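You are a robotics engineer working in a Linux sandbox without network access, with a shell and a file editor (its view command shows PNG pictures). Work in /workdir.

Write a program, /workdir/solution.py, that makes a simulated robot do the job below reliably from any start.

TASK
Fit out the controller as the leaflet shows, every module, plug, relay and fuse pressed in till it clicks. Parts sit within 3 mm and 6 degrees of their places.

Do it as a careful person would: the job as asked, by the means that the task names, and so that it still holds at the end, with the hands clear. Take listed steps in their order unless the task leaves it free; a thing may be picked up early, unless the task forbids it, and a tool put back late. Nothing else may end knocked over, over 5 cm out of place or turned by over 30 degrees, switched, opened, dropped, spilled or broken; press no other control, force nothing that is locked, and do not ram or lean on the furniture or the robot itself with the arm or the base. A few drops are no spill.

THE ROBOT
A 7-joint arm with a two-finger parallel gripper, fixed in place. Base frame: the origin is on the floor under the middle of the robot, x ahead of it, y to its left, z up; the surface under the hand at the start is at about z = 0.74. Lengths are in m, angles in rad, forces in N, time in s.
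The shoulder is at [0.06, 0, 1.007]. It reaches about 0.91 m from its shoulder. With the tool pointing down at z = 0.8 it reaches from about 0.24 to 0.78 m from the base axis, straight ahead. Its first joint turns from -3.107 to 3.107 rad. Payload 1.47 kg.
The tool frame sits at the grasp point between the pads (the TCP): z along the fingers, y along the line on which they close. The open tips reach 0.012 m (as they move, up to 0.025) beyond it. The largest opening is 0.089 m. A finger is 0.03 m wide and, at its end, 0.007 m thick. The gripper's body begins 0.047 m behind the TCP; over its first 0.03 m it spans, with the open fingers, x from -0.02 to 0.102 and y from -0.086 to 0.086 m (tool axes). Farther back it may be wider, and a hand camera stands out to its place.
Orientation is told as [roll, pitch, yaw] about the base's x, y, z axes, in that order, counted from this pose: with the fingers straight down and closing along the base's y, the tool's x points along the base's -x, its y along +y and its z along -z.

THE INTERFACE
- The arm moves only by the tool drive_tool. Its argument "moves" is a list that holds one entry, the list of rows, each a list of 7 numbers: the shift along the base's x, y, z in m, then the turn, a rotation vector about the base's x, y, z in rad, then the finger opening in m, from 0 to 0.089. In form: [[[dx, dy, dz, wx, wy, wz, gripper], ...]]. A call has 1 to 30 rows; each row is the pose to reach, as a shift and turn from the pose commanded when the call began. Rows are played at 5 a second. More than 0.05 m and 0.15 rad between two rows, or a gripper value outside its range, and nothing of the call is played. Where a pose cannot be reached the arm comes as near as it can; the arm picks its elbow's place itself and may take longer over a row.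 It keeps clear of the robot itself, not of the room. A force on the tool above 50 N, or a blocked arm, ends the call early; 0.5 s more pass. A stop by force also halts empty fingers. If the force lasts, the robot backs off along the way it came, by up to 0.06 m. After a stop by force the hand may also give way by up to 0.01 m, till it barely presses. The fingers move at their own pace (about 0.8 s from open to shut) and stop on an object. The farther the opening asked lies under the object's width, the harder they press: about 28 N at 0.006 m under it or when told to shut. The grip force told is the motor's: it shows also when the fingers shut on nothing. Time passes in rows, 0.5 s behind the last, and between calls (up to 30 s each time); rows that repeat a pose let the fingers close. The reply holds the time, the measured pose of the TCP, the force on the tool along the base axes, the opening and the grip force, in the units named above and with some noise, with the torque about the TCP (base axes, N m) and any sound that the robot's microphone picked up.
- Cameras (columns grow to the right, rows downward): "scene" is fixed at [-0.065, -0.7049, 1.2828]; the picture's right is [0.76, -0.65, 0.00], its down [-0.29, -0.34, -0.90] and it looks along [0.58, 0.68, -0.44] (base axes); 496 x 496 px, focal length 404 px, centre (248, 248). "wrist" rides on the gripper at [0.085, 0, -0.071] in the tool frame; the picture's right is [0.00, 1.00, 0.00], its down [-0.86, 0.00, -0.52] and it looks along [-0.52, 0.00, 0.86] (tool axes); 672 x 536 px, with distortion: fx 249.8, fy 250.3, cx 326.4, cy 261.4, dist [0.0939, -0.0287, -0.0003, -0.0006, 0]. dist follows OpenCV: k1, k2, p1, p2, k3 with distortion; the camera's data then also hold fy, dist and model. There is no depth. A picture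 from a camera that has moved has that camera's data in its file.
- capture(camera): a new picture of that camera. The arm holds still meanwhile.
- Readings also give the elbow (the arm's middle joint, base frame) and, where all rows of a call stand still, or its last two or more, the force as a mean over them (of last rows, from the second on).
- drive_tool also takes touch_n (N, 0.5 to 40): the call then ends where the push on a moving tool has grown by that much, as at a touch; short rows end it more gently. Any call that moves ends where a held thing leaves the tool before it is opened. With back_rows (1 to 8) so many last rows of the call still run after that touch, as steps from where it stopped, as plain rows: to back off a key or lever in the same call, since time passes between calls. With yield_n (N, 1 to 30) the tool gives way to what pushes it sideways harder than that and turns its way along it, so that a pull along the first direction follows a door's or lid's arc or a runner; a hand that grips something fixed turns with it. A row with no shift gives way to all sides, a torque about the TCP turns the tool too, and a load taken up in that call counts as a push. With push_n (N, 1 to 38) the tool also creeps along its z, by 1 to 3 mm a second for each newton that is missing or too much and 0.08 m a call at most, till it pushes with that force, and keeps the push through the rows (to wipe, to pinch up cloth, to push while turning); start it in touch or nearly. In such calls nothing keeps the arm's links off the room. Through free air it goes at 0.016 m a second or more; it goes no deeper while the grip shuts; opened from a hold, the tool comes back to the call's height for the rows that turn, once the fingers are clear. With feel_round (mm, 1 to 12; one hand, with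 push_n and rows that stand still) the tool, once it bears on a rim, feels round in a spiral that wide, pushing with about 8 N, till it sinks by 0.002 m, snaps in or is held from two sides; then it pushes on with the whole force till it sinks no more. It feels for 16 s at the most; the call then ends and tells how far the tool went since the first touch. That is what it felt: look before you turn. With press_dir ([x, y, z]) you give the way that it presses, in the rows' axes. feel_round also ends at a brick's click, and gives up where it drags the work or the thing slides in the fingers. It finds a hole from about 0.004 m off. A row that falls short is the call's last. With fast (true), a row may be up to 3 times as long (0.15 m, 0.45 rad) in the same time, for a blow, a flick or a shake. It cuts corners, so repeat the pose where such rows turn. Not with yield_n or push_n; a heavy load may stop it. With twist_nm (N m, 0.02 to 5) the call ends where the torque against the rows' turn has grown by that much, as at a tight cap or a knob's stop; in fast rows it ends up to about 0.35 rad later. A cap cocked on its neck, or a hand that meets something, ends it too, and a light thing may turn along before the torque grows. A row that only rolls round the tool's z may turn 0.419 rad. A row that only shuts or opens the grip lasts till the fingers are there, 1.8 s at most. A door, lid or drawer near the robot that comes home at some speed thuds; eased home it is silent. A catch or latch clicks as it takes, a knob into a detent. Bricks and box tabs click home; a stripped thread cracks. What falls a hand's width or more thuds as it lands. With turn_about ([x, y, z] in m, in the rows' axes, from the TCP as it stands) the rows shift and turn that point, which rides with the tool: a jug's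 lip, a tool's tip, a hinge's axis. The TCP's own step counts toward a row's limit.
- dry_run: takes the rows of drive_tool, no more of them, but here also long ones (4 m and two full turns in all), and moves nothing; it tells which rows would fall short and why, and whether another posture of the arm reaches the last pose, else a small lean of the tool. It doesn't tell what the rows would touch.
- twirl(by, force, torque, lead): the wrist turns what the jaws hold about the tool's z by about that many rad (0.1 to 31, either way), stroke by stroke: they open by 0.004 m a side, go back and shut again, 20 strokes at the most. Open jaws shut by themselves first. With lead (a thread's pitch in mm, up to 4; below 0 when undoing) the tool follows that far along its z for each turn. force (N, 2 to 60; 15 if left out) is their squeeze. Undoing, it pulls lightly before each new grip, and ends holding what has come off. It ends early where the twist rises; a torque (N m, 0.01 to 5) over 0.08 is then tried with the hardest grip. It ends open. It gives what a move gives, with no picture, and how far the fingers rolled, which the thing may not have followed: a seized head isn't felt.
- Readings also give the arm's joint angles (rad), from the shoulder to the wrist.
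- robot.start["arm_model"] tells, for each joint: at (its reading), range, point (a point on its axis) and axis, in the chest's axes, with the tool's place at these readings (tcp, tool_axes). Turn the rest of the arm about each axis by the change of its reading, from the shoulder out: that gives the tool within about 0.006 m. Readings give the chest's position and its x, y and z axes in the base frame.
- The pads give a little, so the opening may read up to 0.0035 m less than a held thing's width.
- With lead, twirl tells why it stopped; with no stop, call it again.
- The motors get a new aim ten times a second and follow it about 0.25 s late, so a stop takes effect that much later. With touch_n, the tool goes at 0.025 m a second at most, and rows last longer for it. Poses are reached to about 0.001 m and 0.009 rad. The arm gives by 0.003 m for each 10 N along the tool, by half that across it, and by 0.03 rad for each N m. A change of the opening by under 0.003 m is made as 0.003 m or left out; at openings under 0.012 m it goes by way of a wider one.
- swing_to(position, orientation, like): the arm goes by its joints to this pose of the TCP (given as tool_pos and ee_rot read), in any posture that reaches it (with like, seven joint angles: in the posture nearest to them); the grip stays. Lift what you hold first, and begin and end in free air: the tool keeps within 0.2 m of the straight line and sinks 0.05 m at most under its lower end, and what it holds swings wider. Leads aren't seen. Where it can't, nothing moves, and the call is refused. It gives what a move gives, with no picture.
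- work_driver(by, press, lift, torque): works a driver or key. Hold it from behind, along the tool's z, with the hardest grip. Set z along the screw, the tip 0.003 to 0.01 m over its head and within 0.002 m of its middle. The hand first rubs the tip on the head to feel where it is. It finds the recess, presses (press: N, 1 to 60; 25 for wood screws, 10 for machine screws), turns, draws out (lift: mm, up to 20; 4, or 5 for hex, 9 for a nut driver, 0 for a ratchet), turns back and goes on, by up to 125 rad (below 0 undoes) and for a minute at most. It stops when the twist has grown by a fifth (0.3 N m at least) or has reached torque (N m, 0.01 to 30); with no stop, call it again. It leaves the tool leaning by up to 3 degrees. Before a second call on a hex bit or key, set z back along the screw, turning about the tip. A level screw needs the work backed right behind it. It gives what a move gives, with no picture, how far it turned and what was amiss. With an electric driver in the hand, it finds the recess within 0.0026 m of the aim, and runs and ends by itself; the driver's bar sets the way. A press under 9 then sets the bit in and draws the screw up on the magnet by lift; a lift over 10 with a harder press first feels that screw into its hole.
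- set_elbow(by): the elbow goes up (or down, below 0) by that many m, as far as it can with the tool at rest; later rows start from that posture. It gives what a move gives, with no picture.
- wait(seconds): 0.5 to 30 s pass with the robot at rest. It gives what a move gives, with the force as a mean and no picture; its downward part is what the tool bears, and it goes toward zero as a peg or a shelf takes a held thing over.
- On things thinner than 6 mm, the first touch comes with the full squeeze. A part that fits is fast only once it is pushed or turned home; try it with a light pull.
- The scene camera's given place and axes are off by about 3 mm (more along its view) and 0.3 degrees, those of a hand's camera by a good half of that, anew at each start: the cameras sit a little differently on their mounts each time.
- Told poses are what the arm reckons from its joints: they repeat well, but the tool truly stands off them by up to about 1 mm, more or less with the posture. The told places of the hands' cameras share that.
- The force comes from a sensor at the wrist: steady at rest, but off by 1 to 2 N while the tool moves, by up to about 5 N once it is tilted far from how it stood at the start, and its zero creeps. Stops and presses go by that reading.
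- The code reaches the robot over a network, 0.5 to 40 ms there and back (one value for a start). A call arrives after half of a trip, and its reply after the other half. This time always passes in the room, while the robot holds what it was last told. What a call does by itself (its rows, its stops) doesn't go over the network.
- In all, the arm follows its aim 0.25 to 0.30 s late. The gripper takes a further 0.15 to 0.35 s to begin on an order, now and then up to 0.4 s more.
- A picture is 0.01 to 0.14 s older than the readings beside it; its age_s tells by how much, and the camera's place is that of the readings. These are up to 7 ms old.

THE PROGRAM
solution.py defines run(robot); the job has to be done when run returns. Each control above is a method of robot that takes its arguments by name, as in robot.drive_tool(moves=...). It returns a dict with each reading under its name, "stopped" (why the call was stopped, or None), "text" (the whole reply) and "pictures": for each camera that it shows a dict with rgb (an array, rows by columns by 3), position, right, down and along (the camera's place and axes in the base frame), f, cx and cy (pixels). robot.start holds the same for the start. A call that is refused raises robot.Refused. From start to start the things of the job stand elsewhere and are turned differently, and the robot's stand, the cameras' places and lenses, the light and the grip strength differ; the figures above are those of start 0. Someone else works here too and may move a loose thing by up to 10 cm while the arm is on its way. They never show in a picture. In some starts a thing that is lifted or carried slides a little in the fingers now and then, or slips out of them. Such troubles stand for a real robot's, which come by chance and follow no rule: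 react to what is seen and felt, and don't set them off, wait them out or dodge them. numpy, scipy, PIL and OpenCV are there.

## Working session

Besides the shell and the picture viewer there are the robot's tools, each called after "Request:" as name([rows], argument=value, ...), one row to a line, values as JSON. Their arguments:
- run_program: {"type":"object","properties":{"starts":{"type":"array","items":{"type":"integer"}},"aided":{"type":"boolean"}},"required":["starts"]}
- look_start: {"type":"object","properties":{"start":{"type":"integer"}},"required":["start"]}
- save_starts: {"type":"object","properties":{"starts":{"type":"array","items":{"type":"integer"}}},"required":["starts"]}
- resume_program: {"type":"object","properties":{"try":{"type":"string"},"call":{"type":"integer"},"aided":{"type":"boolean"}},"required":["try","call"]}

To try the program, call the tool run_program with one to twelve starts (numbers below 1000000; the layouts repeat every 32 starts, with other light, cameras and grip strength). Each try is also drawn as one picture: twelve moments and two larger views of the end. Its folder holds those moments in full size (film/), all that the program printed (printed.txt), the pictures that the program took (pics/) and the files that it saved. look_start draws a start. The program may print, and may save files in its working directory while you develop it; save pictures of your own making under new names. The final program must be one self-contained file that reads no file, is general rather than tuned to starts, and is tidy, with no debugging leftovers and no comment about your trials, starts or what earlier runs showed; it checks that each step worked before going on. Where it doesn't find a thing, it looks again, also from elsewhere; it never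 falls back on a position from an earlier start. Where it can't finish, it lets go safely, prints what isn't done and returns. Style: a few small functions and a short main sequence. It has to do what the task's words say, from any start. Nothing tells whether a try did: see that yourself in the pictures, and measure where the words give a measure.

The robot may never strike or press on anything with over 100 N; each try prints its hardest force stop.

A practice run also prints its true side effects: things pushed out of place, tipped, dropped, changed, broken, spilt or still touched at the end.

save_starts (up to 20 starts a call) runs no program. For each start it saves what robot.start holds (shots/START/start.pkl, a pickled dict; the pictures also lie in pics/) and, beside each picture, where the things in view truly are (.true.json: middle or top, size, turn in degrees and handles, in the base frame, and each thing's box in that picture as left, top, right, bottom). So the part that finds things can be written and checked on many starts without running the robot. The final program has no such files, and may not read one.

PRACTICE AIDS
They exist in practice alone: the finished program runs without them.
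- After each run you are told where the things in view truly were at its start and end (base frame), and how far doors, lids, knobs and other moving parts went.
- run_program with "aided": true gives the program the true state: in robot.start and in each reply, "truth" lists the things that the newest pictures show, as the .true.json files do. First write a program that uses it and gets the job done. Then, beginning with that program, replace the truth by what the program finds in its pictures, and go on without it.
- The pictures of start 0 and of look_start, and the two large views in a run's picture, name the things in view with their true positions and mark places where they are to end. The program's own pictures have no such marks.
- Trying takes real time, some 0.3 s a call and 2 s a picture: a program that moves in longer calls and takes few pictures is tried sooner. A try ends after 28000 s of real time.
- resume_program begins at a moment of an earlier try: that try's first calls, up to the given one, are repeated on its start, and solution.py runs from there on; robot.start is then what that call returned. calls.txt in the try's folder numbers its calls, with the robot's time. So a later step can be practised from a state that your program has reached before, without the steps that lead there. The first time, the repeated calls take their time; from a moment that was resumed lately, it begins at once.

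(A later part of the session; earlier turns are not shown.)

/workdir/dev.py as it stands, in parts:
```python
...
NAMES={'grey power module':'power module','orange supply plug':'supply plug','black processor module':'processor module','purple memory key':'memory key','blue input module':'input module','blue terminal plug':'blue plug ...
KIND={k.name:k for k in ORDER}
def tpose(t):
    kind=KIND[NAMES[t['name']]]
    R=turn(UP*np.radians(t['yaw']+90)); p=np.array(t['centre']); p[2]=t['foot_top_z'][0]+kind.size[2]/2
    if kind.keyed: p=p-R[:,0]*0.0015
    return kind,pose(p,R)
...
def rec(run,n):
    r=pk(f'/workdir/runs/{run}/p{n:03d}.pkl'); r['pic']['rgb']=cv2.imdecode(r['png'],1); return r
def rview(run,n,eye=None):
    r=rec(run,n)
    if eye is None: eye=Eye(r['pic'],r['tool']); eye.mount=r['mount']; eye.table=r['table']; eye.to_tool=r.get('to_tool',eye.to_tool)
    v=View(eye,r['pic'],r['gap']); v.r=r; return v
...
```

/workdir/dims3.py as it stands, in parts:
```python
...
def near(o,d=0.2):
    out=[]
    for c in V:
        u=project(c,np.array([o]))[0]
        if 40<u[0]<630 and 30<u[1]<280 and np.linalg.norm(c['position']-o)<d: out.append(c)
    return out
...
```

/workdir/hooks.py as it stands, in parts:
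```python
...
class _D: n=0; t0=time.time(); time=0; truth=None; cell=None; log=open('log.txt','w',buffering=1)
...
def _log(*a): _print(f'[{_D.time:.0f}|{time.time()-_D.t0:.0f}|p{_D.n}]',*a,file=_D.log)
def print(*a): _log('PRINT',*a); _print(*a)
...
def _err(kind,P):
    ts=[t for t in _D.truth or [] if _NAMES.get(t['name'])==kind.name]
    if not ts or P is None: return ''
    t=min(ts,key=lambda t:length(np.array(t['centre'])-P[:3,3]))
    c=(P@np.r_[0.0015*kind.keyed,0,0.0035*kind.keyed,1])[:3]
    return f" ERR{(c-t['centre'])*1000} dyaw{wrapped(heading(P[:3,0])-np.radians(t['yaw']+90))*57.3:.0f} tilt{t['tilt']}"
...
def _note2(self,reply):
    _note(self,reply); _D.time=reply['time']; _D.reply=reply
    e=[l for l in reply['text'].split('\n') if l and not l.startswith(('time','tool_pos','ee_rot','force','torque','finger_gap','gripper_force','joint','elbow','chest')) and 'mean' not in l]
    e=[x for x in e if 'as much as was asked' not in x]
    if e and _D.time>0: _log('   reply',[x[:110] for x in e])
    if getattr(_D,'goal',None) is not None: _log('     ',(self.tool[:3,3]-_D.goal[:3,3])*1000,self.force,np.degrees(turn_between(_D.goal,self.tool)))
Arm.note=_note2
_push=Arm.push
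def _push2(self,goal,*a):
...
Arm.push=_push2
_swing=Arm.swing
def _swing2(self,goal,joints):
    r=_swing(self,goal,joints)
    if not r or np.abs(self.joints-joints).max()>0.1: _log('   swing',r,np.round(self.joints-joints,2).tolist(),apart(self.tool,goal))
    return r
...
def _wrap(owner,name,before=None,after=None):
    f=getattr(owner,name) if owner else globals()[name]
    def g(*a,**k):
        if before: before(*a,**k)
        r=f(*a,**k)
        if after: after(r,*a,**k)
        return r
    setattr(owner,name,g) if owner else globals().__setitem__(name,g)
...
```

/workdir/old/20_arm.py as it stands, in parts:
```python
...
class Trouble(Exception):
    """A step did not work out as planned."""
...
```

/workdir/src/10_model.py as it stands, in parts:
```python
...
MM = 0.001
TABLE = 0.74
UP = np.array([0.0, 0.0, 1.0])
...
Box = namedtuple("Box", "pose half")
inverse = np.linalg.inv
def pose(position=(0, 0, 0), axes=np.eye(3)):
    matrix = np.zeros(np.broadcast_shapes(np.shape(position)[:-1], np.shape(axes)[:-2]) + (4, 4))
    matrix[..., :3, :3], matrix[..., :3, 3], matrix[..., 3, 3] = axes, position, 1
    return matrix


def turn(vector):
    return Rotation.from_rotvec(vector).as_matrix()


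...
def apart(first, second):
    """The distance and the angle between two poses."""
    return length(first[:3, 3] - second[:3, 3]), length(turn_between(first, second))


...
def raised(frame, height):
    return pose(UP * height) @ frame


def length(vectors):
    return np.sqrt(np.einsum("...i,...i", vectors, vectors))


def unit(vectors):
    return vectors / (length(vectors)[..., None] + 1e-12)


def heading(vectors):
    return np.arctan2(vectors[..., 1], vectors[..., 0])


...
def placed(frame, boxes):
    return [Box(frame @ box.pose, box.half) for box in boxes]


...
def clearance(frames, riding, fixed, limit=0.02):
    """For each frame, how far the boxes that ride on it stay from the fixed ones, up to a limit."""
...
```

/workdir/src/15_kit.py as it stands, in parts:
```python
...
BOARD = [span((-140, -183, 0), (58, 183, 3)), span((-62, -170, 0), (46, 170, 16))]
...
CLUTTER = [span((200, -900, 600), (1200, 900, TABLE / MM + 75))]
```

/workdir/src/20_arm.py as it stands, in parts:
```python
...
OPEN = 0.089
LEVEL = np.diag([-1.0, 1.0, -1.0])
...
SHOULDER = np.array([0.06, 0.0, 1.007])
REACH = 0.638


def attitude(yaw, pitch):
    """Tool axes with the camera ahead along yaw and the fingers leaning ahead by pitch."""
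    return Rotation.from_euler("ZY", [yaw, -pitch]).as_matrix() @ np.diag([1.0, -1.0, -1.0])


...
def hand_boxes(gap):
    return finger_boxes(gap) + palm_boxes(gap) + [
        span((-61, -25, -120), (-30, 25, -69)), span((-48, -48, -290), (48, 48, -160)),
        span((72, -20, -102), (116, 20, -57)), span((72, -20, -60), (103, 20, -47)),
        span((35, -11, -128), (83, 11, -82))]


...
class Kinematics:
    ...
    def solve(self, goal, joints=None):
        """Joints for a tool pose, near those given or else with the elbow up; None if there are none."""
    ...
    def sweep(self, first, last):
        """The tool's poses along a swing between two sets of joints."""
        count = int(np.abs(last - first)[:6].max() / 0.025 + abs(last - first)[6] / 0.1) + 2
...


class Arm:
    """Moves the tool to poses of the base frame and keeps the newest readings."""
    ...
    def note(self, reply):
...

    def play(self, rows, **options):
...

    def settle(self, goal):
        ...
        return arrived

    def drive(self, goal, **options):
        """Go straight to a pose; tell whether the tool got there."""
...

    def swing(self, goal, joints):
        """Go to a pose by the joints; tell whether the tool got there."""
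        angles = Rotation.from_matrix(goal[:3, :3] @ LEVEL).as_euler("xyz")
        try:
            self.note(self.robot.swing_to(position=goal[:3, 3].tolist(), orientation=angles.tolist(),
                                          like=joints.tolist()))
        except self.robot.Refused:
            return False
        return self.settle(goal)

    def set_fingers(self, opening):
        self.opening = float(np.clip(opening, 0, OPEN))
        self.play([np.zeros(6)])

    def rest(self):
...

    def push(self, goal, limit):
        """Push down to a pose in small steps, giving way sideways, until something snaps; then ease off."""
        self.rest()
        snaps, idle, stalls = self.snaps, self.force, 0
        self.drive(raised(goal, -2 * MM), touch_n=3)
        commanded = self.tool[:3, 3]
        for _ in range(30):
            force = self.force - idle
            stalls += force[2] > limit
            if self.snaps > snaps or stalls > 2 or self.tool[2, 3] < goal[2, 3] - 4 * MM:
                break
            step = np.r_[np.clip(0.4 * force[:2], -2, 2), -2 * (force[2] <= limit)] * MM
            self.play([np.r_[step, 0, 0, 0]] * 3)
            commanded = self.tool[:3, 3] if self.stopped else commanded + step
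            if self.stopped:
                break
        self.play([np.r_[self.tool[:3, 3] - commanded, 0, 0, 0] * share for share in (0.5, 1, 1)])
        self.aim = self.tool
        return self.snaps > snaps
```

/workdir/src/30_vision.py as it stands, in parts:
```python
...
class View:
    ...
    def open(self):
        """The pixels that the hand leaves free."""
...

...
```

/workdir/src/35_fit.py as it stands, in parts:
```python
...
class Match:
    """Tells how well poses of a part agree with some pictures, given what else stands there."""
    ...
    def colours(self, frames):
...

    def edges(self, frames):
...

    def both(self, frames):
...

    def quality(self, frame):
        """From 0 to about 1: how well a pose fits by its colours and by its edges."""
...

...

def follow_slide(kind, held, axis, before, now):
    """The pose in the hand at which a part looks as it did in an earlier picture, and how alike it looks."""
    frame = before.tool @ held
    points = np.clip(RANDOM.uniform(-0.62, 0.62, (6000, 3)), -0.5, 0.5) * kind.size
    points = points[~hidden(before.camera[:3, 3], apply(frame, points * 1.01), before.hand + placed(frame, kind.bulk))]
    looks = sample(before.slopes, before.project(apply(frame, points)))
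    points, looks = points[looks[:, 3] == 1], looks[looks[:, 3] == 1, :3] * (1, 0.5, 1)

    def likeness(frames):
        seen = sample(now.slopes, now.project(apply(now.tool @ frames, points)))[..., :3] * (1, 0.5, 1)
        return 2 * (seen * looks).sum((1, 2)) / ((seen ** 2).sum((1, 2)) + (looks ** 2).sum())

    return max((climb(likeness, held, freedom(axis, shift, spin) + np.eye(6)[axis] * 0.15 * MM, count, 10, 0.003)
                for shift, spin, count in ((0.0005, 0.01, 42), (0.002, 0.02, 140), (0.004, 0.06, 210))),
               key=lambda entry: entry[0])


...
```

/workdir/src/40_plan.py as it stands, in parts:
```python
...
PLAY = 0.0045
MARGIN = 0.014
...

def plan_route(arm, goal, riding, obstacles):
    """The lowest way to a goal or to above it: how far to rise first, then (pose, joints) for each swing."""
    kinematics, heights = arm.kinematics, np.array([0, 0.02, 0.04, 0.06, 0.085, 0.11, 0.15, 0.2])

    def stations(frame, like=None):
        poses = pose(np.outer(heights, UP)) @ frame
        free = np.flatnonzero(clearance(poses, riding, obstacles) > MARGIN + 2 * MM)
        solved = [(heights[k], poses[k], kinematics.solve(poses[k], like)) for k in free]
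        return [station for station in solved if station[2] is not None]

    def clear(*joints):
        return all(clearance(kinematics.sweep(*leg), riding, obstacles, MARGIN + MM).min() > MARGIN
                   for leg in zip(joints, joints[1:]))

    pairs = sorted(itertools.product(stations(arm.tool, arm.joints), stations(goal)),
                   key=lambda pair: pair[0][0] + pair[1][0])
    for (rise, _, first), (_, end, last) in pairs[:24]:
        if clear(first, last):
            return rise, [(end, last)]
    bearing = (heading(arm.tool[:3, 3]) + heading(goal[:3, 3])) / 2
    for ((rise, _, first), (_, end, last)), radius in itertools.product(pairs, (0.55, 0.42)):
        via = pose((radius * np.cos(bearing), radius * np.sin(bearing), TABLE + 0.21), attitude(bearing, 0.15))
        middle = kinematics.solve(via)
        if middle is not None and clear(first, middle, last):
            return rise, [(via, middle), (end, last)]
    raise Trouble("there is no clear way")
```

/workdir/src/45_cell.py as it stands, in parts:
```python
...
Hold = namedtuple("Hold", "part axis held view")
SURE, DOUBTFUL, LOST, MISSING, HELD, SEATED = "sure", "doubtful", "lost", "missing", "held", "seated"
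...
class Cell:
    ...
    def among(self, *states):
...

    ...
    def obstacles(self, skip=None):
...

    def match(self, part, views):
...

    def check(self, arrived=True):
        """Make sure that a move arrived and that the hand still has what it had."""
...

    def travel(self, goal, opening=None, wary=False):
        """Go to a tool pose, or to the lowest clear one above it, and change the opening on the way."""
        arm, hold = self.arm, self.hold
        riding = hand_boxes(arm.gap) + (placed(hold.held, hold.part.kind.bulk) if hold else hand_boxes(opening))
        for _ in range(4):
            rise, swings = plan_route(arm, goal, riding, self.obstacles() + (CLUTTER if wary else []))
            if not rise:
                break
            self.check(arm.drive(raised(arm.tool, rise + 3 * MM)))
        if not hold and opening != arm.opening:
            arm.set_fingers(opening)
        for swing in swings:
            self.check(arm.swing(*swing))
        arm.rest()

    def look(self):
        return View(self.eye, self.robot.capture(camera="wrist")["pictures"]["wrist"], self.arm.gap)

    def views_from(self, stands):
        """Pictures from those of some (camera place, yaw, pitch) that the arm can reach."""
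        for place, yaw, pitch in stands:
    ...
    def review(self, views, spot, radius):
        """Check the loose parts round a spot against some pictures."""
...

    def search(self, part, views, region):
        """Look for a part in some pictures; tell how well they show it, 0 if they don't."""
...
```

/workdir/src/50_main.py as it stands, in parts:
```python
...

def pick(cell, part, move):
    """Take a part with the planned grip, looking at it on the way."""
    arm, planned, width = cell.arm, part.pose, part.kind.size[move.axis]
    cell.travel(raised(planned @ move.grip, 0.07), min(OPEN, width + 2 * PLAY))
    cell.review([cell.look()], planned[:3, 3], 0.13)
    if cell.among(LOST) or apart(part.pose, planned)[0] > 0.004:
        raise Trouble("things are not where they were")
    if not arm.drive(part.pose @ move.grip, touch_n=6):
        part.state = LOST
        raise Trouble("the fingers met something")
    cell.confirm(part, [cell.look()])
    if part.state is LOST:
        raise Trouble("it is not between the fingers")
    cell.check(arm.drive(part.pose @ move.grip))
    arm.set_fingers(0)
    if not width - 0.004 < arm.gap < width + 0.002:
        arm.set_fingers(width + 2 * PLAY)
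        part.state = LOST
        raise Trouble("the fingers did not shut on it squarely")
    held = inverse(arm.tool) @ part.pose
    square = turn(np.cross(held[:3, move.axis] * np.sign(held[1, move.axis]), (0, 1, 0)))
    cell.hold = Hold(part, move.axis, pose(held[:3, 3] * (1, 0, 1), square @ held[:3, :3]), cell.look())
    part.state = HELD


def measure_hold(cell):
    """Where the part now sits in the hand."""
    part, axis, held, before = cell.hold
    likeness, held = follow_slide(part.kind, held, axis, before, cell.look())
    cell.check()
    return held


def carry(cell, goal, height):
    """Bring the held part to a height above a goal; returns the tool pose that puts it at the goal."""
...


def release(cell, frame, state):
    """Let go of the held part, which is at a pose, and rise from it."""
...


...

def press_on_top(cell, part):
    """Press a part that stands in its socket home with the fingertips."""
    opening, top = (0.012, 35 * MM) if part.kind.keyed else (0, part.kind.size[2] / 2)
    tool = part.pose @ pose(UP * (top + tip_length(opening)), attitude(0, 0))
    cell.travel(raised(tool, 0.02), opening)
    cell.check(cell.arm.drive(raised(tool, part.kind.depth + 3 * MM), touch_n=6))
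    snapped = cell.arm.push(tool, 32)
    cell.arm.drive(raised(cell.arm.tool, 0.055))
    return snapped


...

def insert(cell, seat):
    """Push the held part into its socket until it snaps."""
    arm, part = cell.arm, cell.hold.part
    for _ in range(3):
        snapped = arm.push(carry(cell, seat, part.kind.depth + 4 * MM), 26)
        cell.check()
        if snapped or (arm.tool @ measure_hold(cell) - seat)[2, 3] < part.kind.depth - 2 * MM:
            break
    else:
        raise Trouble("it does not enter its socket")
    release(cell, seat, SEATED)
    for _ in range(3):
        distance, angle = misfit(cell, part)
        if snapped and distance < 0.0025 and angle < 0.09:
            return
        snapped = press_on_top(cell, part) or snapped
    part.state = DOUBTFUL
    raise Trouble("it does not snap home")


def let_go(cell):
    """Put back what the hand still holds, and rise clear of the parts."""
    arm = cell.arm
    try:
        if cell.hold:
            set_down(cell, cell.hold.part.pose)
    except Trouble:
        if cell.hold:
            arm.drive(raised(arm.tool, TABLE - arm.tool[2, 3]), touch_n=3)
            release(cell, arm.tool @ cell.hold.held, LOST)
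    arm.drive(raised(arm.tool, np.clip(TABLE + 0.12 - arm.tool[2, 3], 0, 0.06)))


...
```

View /workdir/v/a.png

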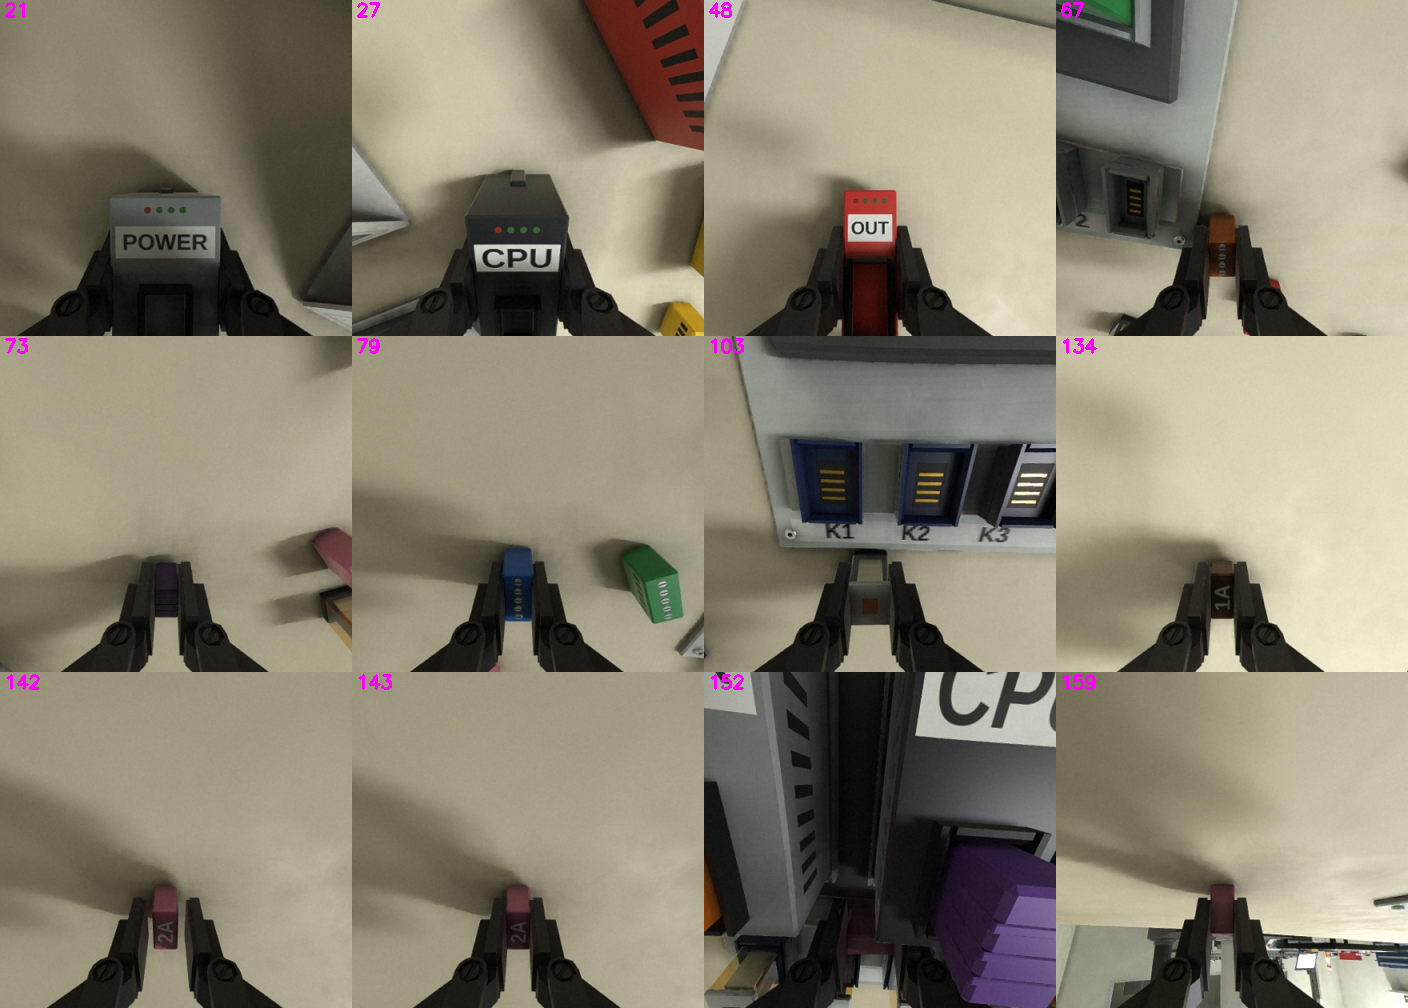

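```bash
cd /workdir && cat > tgrip.py <<'E'
from dev import *
import re
def truth_pose(r,kind,near):
    ts=[t for t in r['truth'] or [] if NAMES.get(t['name'])==kind.name]
    if not ts: return None
    t=min(ts,key=lambda t:length(np.array(t['centre'])-near[:3,3]))
    if length(np.array(t['centre'])-near[:3,3])>0.02 or t['tilt']>3: return None
    return tpose(t)[1]
for run in sys.argv[1:]:
    eye=None
    for l in open(f'runs/{run}/log.txt'):
        m=re.match(r'\[\d+\|\d+\|p(\d+)\] MOVE (.*?) (seat|to)',l)
        if m: kind=KIND[m[2]]; axis=int(re.search(r'axis (\d)',l)[1]); lean=re.search(r'lean (\d+)',l)[1]
        m=re.match(r'\[\d+\|\d+\|p(\d+)\]   gripped',l)
        if not m: continue
        n=int(m[1]); v=rview(run,n,eye); eye=v.eye; r=v.r
        rh=rec(run,n-1)
        cands=[p for k,p,s in rh['parts'] if k==kind.name and p is not None]
        P=min(cands,key=lambda p:length(p[:3,3]-v.tool[:3,3]))
        others=[b for k,p,s in rh['parts'] if p is not None and p is not P and s in(SURE,DOUBTFUL,SEATED) for b in placed(p,KIND[k].bulk)]
        held=inverse(v.tool)@P
        square = turn(np.cross(held[:3, axis] * np.sign(held[1, axis]), (0, 1, 0)))
        F=v.tool@pose(held[:3, 3] * (1, 0, 1), square @ held[:3, :3])
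        mt=Match(kind,[v],others,placed(r['board'],BOARD),[Box(*b) for b in r['leaflet']]); mt.used=[v]
        d=unit(np.cross(UP,v.tool[:3,1])); d*=np.sign(d@v.tool[:3,0])
        s=np.arange(-25,25.1,0.25)*MM
        fr=pose(np.outer(s,d))@F
        c=mt.colours(fr); e=mt.edges(fr)
        T=truth_pose(r,kind,F)
        err=lambda x:'  -  ' if T is None else f'{((F[:3,3]+d*x-T[:3,3])@d)*1000:5.1f}'
        k=100; kb=(c+e)[:,0].argmax(); ke=e[90:111,0].argmax()+90
        print(f'{n:3d} {kind.name:17s} lean {lean:2s} seen {c[k,1]:.2f} {e[k,1]:.2f} q {mt.quality(F)} chain {err(0)} both {s[kb]*1000:5.1f} {err(s[kb])} edge {s[ke]*1000:5.1f} {err(s[ke])}', (c+e)[[20,60,80,90,100,110,120,140,180],0])
E
python3 tgrip.py 014_start1 012_start1
```

```text
 21 power module      lean 25 seen 0.34 0.49 q [0.03 0.71] chain   0.9 both   0.0   0.9 edge   0.0   0.9 [0.13 0.14 0.25 0.18 0.39 0.2  0.2  0.17 0.01]
 27 processor module  lean 5  seen 0.40 0.79 q [-0.03  0.59] chain   0.5 both  -0.2   0.2 edge  -0.2   0.2 [-0.07  0.03  0.1   0.29  0.53  0.24  0.17  0.05 -0.07]
 33 input module      lean 0  seen 0.27 0.95 q [0.43 0.61] chain  -0.0 both   0.8   0.7 edge   0.8   0.7 [0.27 0.33 0.42 0.56 0.77 0.53 0.35 0.37 0.12]
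 42 input module      lean 5  seen 0.32 0.80 q [0.33 0.6 ] chain  -0.2 both   0.5   0.3 edge   0.8   0.6 [0.21 0.32 0.38 0.49 0.66 0.43 0.32 0.24 0.13]
 48 output module     lean 35 seen 0.40 0.54 q [0.29 0.72] chain  -0.1 both  -0.2  -0.4 edge   0.0  -0.1 [0.19 0.38 0.41 0.55 0.63 0.49 0.34 0.2  0.14]
 54 analogue module   lean 15 seen 0.31 0.58 q [0.42 0.75] chain   0.5 both   0.0   0.5 edge   0.0   0.5 [0.27 0.38 0.44 0.51 0.68 0.45 0.41 0.31 0.18]
 61 bus module        lean 0  seen 0.32 0.97 q [0.37 0.46] chain   0.6 both  -0.5   0.1 edge  -0.5   0.1 [0.25 0.34 0.39 0.61 0.63 0.43 0.32 0.21 0.03]
 67 supply plug       lean 0  seen 0.39 1.24 q [-0.04  0.56] chain   1.3 both  -1.2   0.0 edge  -1.2   0.0 [-0.04  0.43  0.64  0.72  0.74  0.41  0.38  0.08 -0.1 ]
 73 memory key        lean 0  seen 0.36 1.14 q [-0.11  0.52] chain   0.5 both   0.0   0.5 edge   0.0   0.5 [-0.18  0.27  0.41  0.27  0.6   0.26  0.29  0.02 -0.27]
 79 blue plug         lean 0  seen 0.36 1.19 q [0.54 0.72] chain   0.5 both  -0.2   0.2 edge  -0.2   0.2 [0.27 0.45 0.68 0.85 1.18 0.81 0.72 0.34 0.11]
 85 red plug          lean 0  seen 0.36 1.19 q [0.58 0.71] chain   0.3 both  -0.8  -0.4 edge  -0.8  -0.4 [0.24 0.55 0.81 0.97 1.18 0.78 0.83 0.44 0.14]
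 91 yellow plug       lean 0  seen 0.36 1.19 q [0.68 0.71] chain   0.5 both  -0.8  -0.2 edge  -0.8  -0.2 [0.25 0.54 0.75 0.89 1.23 0.87 0.86 0.46 0.15]
 97 green plug        lean 0  seen 0.36 1.19 q [0.43 0.58] chain   0.5 both  -1.0  -0.5 edge  -0.5  -0.0 [0.12 0.4  0.52 0.67 0.94 0.62 0.62 0.3  0.03]
103 relay             lean 5  seen 0.45 1.40 q [-0.21  0.55] chain   -   both   0.0   -   edge   0.0   -   [-0.1   0.09  0.3   0.38  0.71  0.26  0.05 -0.18 -0.15]
110 relay             lean 5  seen 0.45 1.40 q [-0.09  0.62] chain   0.3 both   0.0   0.3 edge   0.0   0.3 [-0.09  0.2   0.35  0.47  0.9   0.41  0.17 -0.07 -0.32]
116 relay             lean 5  seen 0.44 1.40 q [0.11 0.62] chain  -0.1 both  -0.5  -0.6 edge  -0.5  -0.6 [-0.17  0.2   0.42  0.52  0.99  0.31  0.2   0.03 -0.15]
122 relay             lean 5  seen 0.43 1.40 q [0.05 0.56] chain   0.6 both  -0.5   0.1 edge  -0.5   0.1 [ 0.04  0.21  0.37  0.43  0.86  0.41  0.14  0.   -0.07]
128 relay             lean 5  seen 0.45 1.40 q [-0.08  0.67] chain   1.0 both  -0.2   0.7 edge  -0.2   0.7 [-0.1   0.18  0.37  0.43  0.94  0.33  0.11 -0.01 -0.15]
134 1 A fuse          lean 20 seen 0.30 1.32 q [0.36 0.59] chain   -   both   0.8   -   edge   0.8   -   [ 0.25  0.64  0.74  0.84  0.99  0.75  0.61  0.47 -0.02]
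143 2 A fuse          lean 5  seen 0.32 1.49 q [0.1  0.58] chain   -   both   0.5   -   edge  -0.5   -   [ 0.34  0.67  0.83  0.8   0.97  0.67  0.38  0.01 -0.31]
152 2 A fuse          lean 5  seen 0.42 0.45 q [0.03 0.16] chain   -   both  -1.2   -   edge  -2.0   -   [-0.04 -0.02 -0.04  0.01 -0.06 -0.08 -0.14 -0.19 -0.28]
159 2 A fuse          lean 40 seen 0.27 0.93 q [-0.33  0.39] chain   -   both   0.0   -   edge   0.0   -   [-0.01  0.21  0.21  0.19  0.28  0.18  0.16  0.08 -0.19]
166 2 A fuse          lean 60 seen 0.28 0.89 q [0.41 0.37] chain   -   both  -0.8   -   edge  -0.8   -   [-0.03  0.18  0.3   0.34  0.52  0.3   0.21  0.09  0.01]
173 2 A fuse          lean 5  seen 0.32 1.49 q [0.18 0.55] chain   -   both  -0.2   -   edge  -0.2   -   [ 0.42  0.58  0.75  0.77  0.95  0.69  0.42  0.05 -0.27]
182 2 A fuse          lean 0  seen 0.30 1.23 q [0.17 0.41] chain   -   both  -0.5   -   edge  -0.5   -   [ 0.25  0.53  0.64  0.58  0.61  0.31  0.1  -0.08 -0.15]
189 2 A fuse          lean 60 seen 0.28 0.93 q [0.4  0.59] chain   -   both   0.0   -   edge   0.0   -   [-0.09  0.17  0.32  0.39  0.76  0.33  0.33  0.12  0.14]
196 2 A fuse          lean 60 seen 0.28 0.91 q [0.42 0.46] chain   -   both  -0.5   -   edge  -0.5   -   [-0.1   0.16  0.34  0.34  0.63  0.29  0.26  0.07  0.13]
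203 2 A fuse          lean 0  seen 0.30 1.23 q [0.39 0.44] chain   -   both  -0.5   -   edge  -0.5   -   [ 0.22  0.53  0.67  0.63  0.74  0.47  0.28  0.03 -0.13]
212 2 A fuse          lean 60 seen 0.28 0.90 q [0.39 0.48] chain   -   both  -0.2   -   edge  -0.2   -   [-0.13  0.17  0.35  0.39  0.63  0.35  0.36  0.15  0.11]
219 2 A fuse          lean 5  seen 0.33 1.49 q [0.15 0.6 ] chain   -   both   0.2   -   edge   0.0   -   [ 0.43  0.56  0.73  0.81  1.02  0.75  0.41  0.   -0.29]
225 4 A fuse          lean 0  seen 0.33 1.49 q [0.46 0.65] chain   -   both  -0.2   -   edge   0.0   -   [ 0.27  0.8   0.98  0.94  1.23  0.82  0.64  0.25 -0.19]
 21 power module      lean 25 seen 0.34 0.49 q [0.14 0.57] chain   0.3 both   0.2   0.5 edge   0.2   0.5 [0.16 0.21 0.22 0.29 0.39 0.2  0.26 0.19 0.01]
 26 processor module  lean 5  seen 0.39 0.90 q [0.05 0.62] chain   0.2 both   0.2   0.4 edge   0.2   0.4 [ 0.05  0.09  0.13  0.32  0.63  0.32  0.24  0.08 -0.03]Traceback (most recent call last):
  File "/workdir/tgrip.py", line 13, in <module>
    if m: kind=KIND[m[2]]; axis=int(re.search(r'axis (\d)',l)[1]); lean=re.search(r'lean (\d+)',l)[1]
                                                                        ~~~~~~~~~~~~~~~~~~~~~~~~~~^^^
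TypeError: 'NoneType' object is not subscriptable
```

```bash
cd /workdir && mkdir -p old/v1 && cp src/*.py old/v1/ && python3 - <<'E'
import re
def sub(f,a,b):
    s=open(f).read(); assert s.count(a)==1,(f,a,s.count(a)); open(f,'w').write(s.replace(a,b))
def cut(f,a,b,new):
    s=open(f).read(); i=s.index(a); j=s.index(b,i) if b else len(s); open(f,'w').write(s[:i]+new+s[j:])
cut('src/20_arm.py','    def push(self, goal, limit):',None,'''    def press(self, **options):
        """Bear down firmly, then ease off."""
        self.play([np.zeros(6)] * 8, push_n=PUSH, press_dir=[0, 0, -1], **options)
        if self.force[2] > 6:
            self.play([np.zeros(6)] * 5, push_n=2, press_dir=[0, 0, -1])
        self.aim = self.tool


''')
sub('src/20_arm.py','REACH = 0.638\n','REACH = 0.638\nPUSH = 25\n')
cut('src/20_arm.py','    def swing(self, goal, joints):','    def set_fingers','''    def swing(self, goal, joints):
        """Go to a pose by the joints; tell whether the tool got there."""
        angles = Rotation.from_matrix(goal[:3, :3] @ LEVEL).as_euler("xyz")
        self.note(self.robot.swing_to(position=goal[:3, 3].tolist(), orientation=angles.tolist(), like=joints.tolist()))
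        return self.settle(goal)

''')
cut('src/45_cell.py','    def travel(self','    def look(self)','''    def travel(self, goal, opening=None, wary=False):
        """Go to a tool pose, or to the lowest clear one above it, and change the opening on the way."""
        arm, hold, refusals = self.arm, self.hold, 0
        riding = hand_boxes(arm.gap) + (placed(hold.held, hold.part.kind.bulk) if hold else hand_boxes(opening))
        for _ in range(8):
            rise, swings = plan_route(arm, goal, riding, self.obstacles() + (CLUTTER if wary else []), refusals)
            if rise:
                self.check(arm.drive(raised(arm.tool, rise + 3 * MM)))
                continue
            if not hold and opening != arm.opening:
                arm.set_fingers(opening)
            try:
                for swing in swings:
                    self.check(arm.swing(*swing))
                return arm.rest()
            except self.robot.Refused:
                refusals += 1
        raise Trouble("there is no clear way")

''')
cut('src/40_plan.py','def plan_route(',None,'''def plan_route(arm, goal, riding, obstacles, detour):
    """The lowest way to a goal or to above it: how far to rise first, then (pose, joints) for each swing."""
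    kinematics, heights = arm.kinematics, np.array([0, 0.02, 0.04, 0.06, 0.085, 0.11, 0.15, 0.2])

    def stations(frame, like=None):
        poses = pose(np.outer(heights, UP)) @ frame
        free = np.flatnonzero(clearance(poses, riding, obstacles) > MARGIN + 2 * MM)
        solved = [(heights[k], poses[k], kinematics.solve(poses[k], like)) for k in free]
        return [station for station in solved if station[2] is not None]

    def clear(*joints):
        return all(clearance(kinematics.sweep(*leg), riding, obstacles, MARGIN + MM).min() > MARGIN
                   for leg in zip(joints, joints[1:]))

    pairs = sorted(itertools.product(stations(arm.tool, arm.joints), stations(goal)),
                   key=lambda pair: pair[0][0] + pair[1][0])
    for (rise, _, first), (_, end, last) in pairs[:0 if detour else 24]:
        if clear(first, last):
            return rise, [(end, last)]
    bearing = (heading(arm.tool[:3, 3]) + heading(goal[:3, 3])) / 2
    for ((rise, _, first), (_, end, last)), radius in itertools.product(pairs, np.roll((0.42, 0.55, 0.48), -detour)):
        via = pose((radius * np.cos(bearing), radius * np.sin(bearing), TABLE + 0.21), attitude(bearing, 0.15))
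        middle = kinematics.solve(via)
        if middle is not None and clear(first, middle, last):
            return rise, [(via, middle), (end, last)]
    raise Trouble("there is no clear way")


''')
cut('src/50_main.py','def pick(cell','def measure_hold','''def pick(cell, part, move):
    """Take a part with the planned grip, looking at it before and after."""
    arm, planned, width = cell.arm, part.pose, part.kind.size[move.axis]
    cell.travel(raised(planned @ move.grip, 0.07), min(OPEN, width + 2 * PLAY))
    cell.review([cell.look()], planned[:3, 3], 0.13)
    if cell.among(LOST) or apart(part.pose, planned)[0] > 0.004:
        raise Trouble("things are not where they were")
    part.state = LOST
    cell.check(arm.drive(raised(part.pose @ move.grip, 0.05), touch_n=6) and arm.drive(part.pose @ move.grip, touch_n=6))
    arm.set_fingers(0)
    view = cell.look()
    held = find_held(cell.match(part, [view]), part.pose, move.axis)
    if held is None or not width - 0.004 < arm.gap < width + 0.002:
        arm.set_fingers(width + 2 * PLAY)
        raise Trouble("the fingers did not shut on it squarely")
    cell.hold, part.state = Hold(part, move.axis, held, view), HELD


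''')
cut('src/50_main.py','def press_on_top','def let_go','''def insert(cell, seat):
    """Feel the held part into its socket, push it until it snaps and then on until it sits flat."""
    arm, depth, snaps = cell.arm, cell.hold.part.kind.depth, cell.arm.snaps
    for attempt in range(8):
        if attempt % 2 == 0:
            arm.drive(carry(cell, seat, depth + 4 * MM), touch_n=3)
        arm.press(feel_round=5)
        cell.check()
        if arm.snaps > snaps:
            arm.press()
            return release(cell, seat, SEATED)
    raise Trouble("it does not snap home")


''')
sub('src/35_fit.py','def follow_slide(','''def find_held(match, frame, axis):
    """The pose in the hand of a part that the fingers have just shut on; None if it is not where it was."""
    match.used, tool, shifts = match.views, match.views[0].tool, np.arange(-100, 101) * 0.25 * MM
    held = inverse(tool) @ frame
    square = turn(np.cross(held[:3, axis] * np.sign(held[1, axis]), (0, 1, 0)))
    held = pose(held[:3, 3] * (1, 0, 1), square @ held[:3, :3])
    frames = pose(np.outer(shifts, unit(np.cross(UP, tool[:3, 1])))) @ tool @ held
    best = np.argmax(match.both(frames) - 0.12 * np.tanh(np.abs(shifts) / 0.003))
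    return inverse(tool) @ frames[best] if abs(shifts[best]) < 0.005 else None


def follow_slide(''')
h=open('hooks.py').read()
i=h.index('_push=Arm.push'); j=h.index('_swing=Arm.swing')
h=h[:i]+'''_press=Arm.press
def _press2(self,**k):
    s=self.snaps; t=self.tool; _press(self,**k); _log('  press',k,'snaps',self.snaps-s,'went',(self.tool-t)[:3,3]*1000,self.force)
Arm.press=_press2
'''+h[j:]
h=h.replace("    r=_swing(self,goal,joints)\n","    try: r=_swing(self,goal,joints)\n    except self.robot.Refused as e: _log('   REFUSED',str(e)[:300],np.round(self.joints,2).tolist(),np.round(joints,2).tolist()); raise\n").replace("max()>0.1:","max()>0.4:")
h=h.replace("if 'as much as was asked' not in x]","if not any(w in x for w in ('as much as was asked','heard: snap','it sank and bears','since the first touch'))]")
h=re.sub(r"_wrap\(None,'misfit'.*\n","",h); h=re.sub(r"_wrap\(None,'press_on_top'.*\n","_wrap(None,'find_held',after=lambda r,m,f,axis:_log('  held',None if r is None else ((m.views[0].tool@r-f)[:3,3]*1000,np.round(m.quality(m.views[0].tool@r),2).tolist(),_err(m.kind,m.views[0].tool@r))))\n",h)
open('hooks.py','w').write(h)
E
cat > exp6.py <<'E'
_TILT=itertools.cycle([(0,3),(0,-3),(0,4),(0,-4),(3,0),(0,5),(0,-5)])
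def _tilt(cell,tag):
    r=cell.robot.capture(camera='wrist'); _D.truth=r.get('truth'); _log('  ',tag,_err(_K[0],_K[1]))
_K=[0,0]
def insert(cell, seat):
    arm, depth, snaps = cell.arm, cell.hold.part.kind.depth, cell.arm.snaps
    kind=cell.hold.part.kind; _K[:]=kind,seat
    rx,ry=next(_TILT); _log('TILT',kind.name,rx,ry)
    foot=pose(-UP*kind.size[2]/2)
    for attempt in range(8):
        if attempt % 2 == 0:
            goal=seat@foot@pose(axes=turn(np.radians([rx,ry,0])))@inverse(foot) if attempt==0 else seat
            arm.drive(carry(cell, goal, depth + 7 * MM), touch_n=3)
        arm.press(feel_round=5)
        cell.check()
        if arm.snaps > snaps:
            _tilt(cell,'snapped')
            arm.press()
            release(cell, seat, SEATED)
            _tilt(cell,'released')
            return
    raise Trouble("it does not snap home")
E
./build.sh hooks.py exp6.py
```

```text
1347 solution.py
```

Request:
run_program(starts=[6,9], aided=true)

```text
start 6: the program ran to its end; ended at 1080 s after 618 calls; force stops 0; side effects: none; picture: runs/015_start6/film.png
truly, at the start (base frame, m): grey power module middle [0.812, 0.338, 0.771], turned -46.0 degrees; orange supply plug middle [0.463, -0.27, 0.753], turned -84.0 degrees; black processor module middle [0.675, -0.254, 0.771], turned -121.0 degrees; purple memory key middle [0.544, 0.452, 0.753], turned -116.0 degrees; blue input module middle [0.678, 0.319, 0.771], turned -102.0 degrees; blue terminal plug middle [0.505, 0.303, 0.753], turned -113.0 degrees; red output module middle [0.663, -0.48, 0.771], turned -92.0 degrees; red terminal plug middle [0.448, -0.341, 0.753], turned -125.0 degrees; yellow analogue module middle [0.711, -0.386, 0.771], turned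 -102.0 degrees; yellow terminal plug middle [0.653, -0.324, 0.753], turned -113.0 degrees; green bus module middle [0.67, 0.208, 0.771], turned -66.0 degrees; green terminal plug middle [0.526, 0.213, 0.753], turned -72.0 degrees; plug-in relay middle [0.408, 0.381, 0.758], turned -69.0 degrees; plug-in relay middle [0.465, -0.157, 0.758], turned -106.0 degrees; plug-in relay middle [0.4, 0.191, 0.758], turned -91.0 degrees; plug-in relay middle [0.626, -0.374, 0.758], turned -90.0 degrees
truly, at the end (base frame, m): grey power module middle [0.646, 0.116, 0.787], turned -90.0 degrees; orange supply plug middle [0.628, 0.116, 0.825], turned -89.0 degrees; black processor module middle [0.646, 0.048, 0.787], turned -90.0 degrees; purple memory key middle [0.629, 0.048, 0.825], turned -90.0 degrees; blue input module middle [0.646, -0.01, 0.787], turned -90.0 degrees; blue terminal plug middle [0.628, -0.01, 0.826], turned -90.0 degrees; red output module middle [0.646, -0.062, 0.787], turned -90.0 degrees; red terminal plug middle [0.628, -0.062, 0.825], turned -90.0 degrees; yellow analogue module middle [0.646, -0.114, 0.787], turned -90.0 degrees; yellow terminal plug middle [0.628, -0.114, 0.825], turned -90.0 degrees; green bus module middle [0.646, -0.167, 0.788], turned -90.0 degrees; green terminal plug middle [0.628, -0.169, 0.826], turned -89.0 degrees; plug-in relay middle [0.538, -0.053, 0.777], turned -90.0 degrees; plug-in relay middle [0.538, 0.04, 0.778], turned -90.0 degrees; plug-in relay middle [0.539, 0.086, 0.776], turned -90.0 degrees; plug-in relay middle [0.539, -0.006, 0.777], turned -90.0 degrees
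memory key: the fingers did not shut on it squarely
relay: the hand did not get where it should
relay: the hand did not get where it should
All parts are fitted.

start 9: the program ran to its end; ended at 1075 s after 610 calls; force stops 0; side effects: none; picture: runs/015_start9/film.png
truly, at the start (base frame, m): grey power module middle [0.705, 0.402, 0.771], turned -114.0 degrees; orange supply plug middle [0.466, -0.188, 0.753], turned -112.0 degrees; black processor module middle [0.715, -0.254, 0.771], turned -84.0 degrees; purple memory key middle [0.486, 0.414, 0.753], turned -100.0 degrees; blue input module middle [0.711, 0.292, 0.771], turned -85.0 degrees; blue terminal plug middle [0.533, 0.292, 0.753], turned -74.0 degrees; red output module middle [0.782, -0.409, 0.771], turned -92.0 degrees; red terminal plug middle [0.452, -0.391, 0.753], turned -127.0 degrees; yellow analogue module middle [0.747, -0.336, 0.771], turned -88.0 degrees; yellow terminal plug middle [0.653, -0.306, 0.753], turned -86.0 degrees; green bus module middle [0.722, 0.194, 0.771], turned -77.0 degrees; green terminal plug middle [0.492, 0.218, 0.753], turned -121.0 degrees; plug-in relay middle [0.393, 0.264, 0.758], turned -105.0 degrees; plug-in relay middle [0.478, -0.282, 0.758], turned -77.0 degrees; plug-in relay middle [0.639, 0.235, 0.758], turned -111.0 degrees; plug-in relay middle [0.374, -0.314, 0.758], turned -58.0 degrees
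truly, at the end (base frame, m): grey power module middle [0.646, 0.116, 0.787], turned -90.0 degrees; orange supply plug middle [0.628, 0.116, 0.825], turned -90.0 degrees; black processor module middle [0.646, 0.048, 0.787], turned -90.0 degrees; purple memory key middle [0.628, 0.048, 0.825], turned -90.0 degrees; blue input module middle [0.646, -0.01, 0.787], turned -90.0 degrees; blue terminal plug middle [0.629, -0.01, 0.825], turned -90.0 degrees; red output module middle [0.646, -0.062, 0.787], turned -90.0 degrees; red terminal plug middle [0.628, -0.062, 0.825], turned -90.0 degrees; yellow analogue module middle [0.646, -0.114, 0.787], turned -90.0 degrees; yellow terminal plug middle [0.628, -0.114, 0.825], turned -90.0 degrees; green bus module middle [0.646, -0.166, 0.788], turned -90.0 degrees; green terminal plug middle [0.629, -0.167, 0.825], turned -90.0 degrees; plug-in relay middle [0.539, 0.04, 0.777], turned -90.0 degrees; plug-in relay middle [0.539, -0.006, 0.777], turned -90.0 degrees; plug-in relay middle [0.538, 0.086, 0.777], turned -90.0 degrees; plug-in relay middle [0.54, -0.052, 0.777], turned -90.0 degrees
output module: the hand did not get where it should
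relay: the hand did not get where it should
relay: the hand did not get where it should
All parts are fitted.
```

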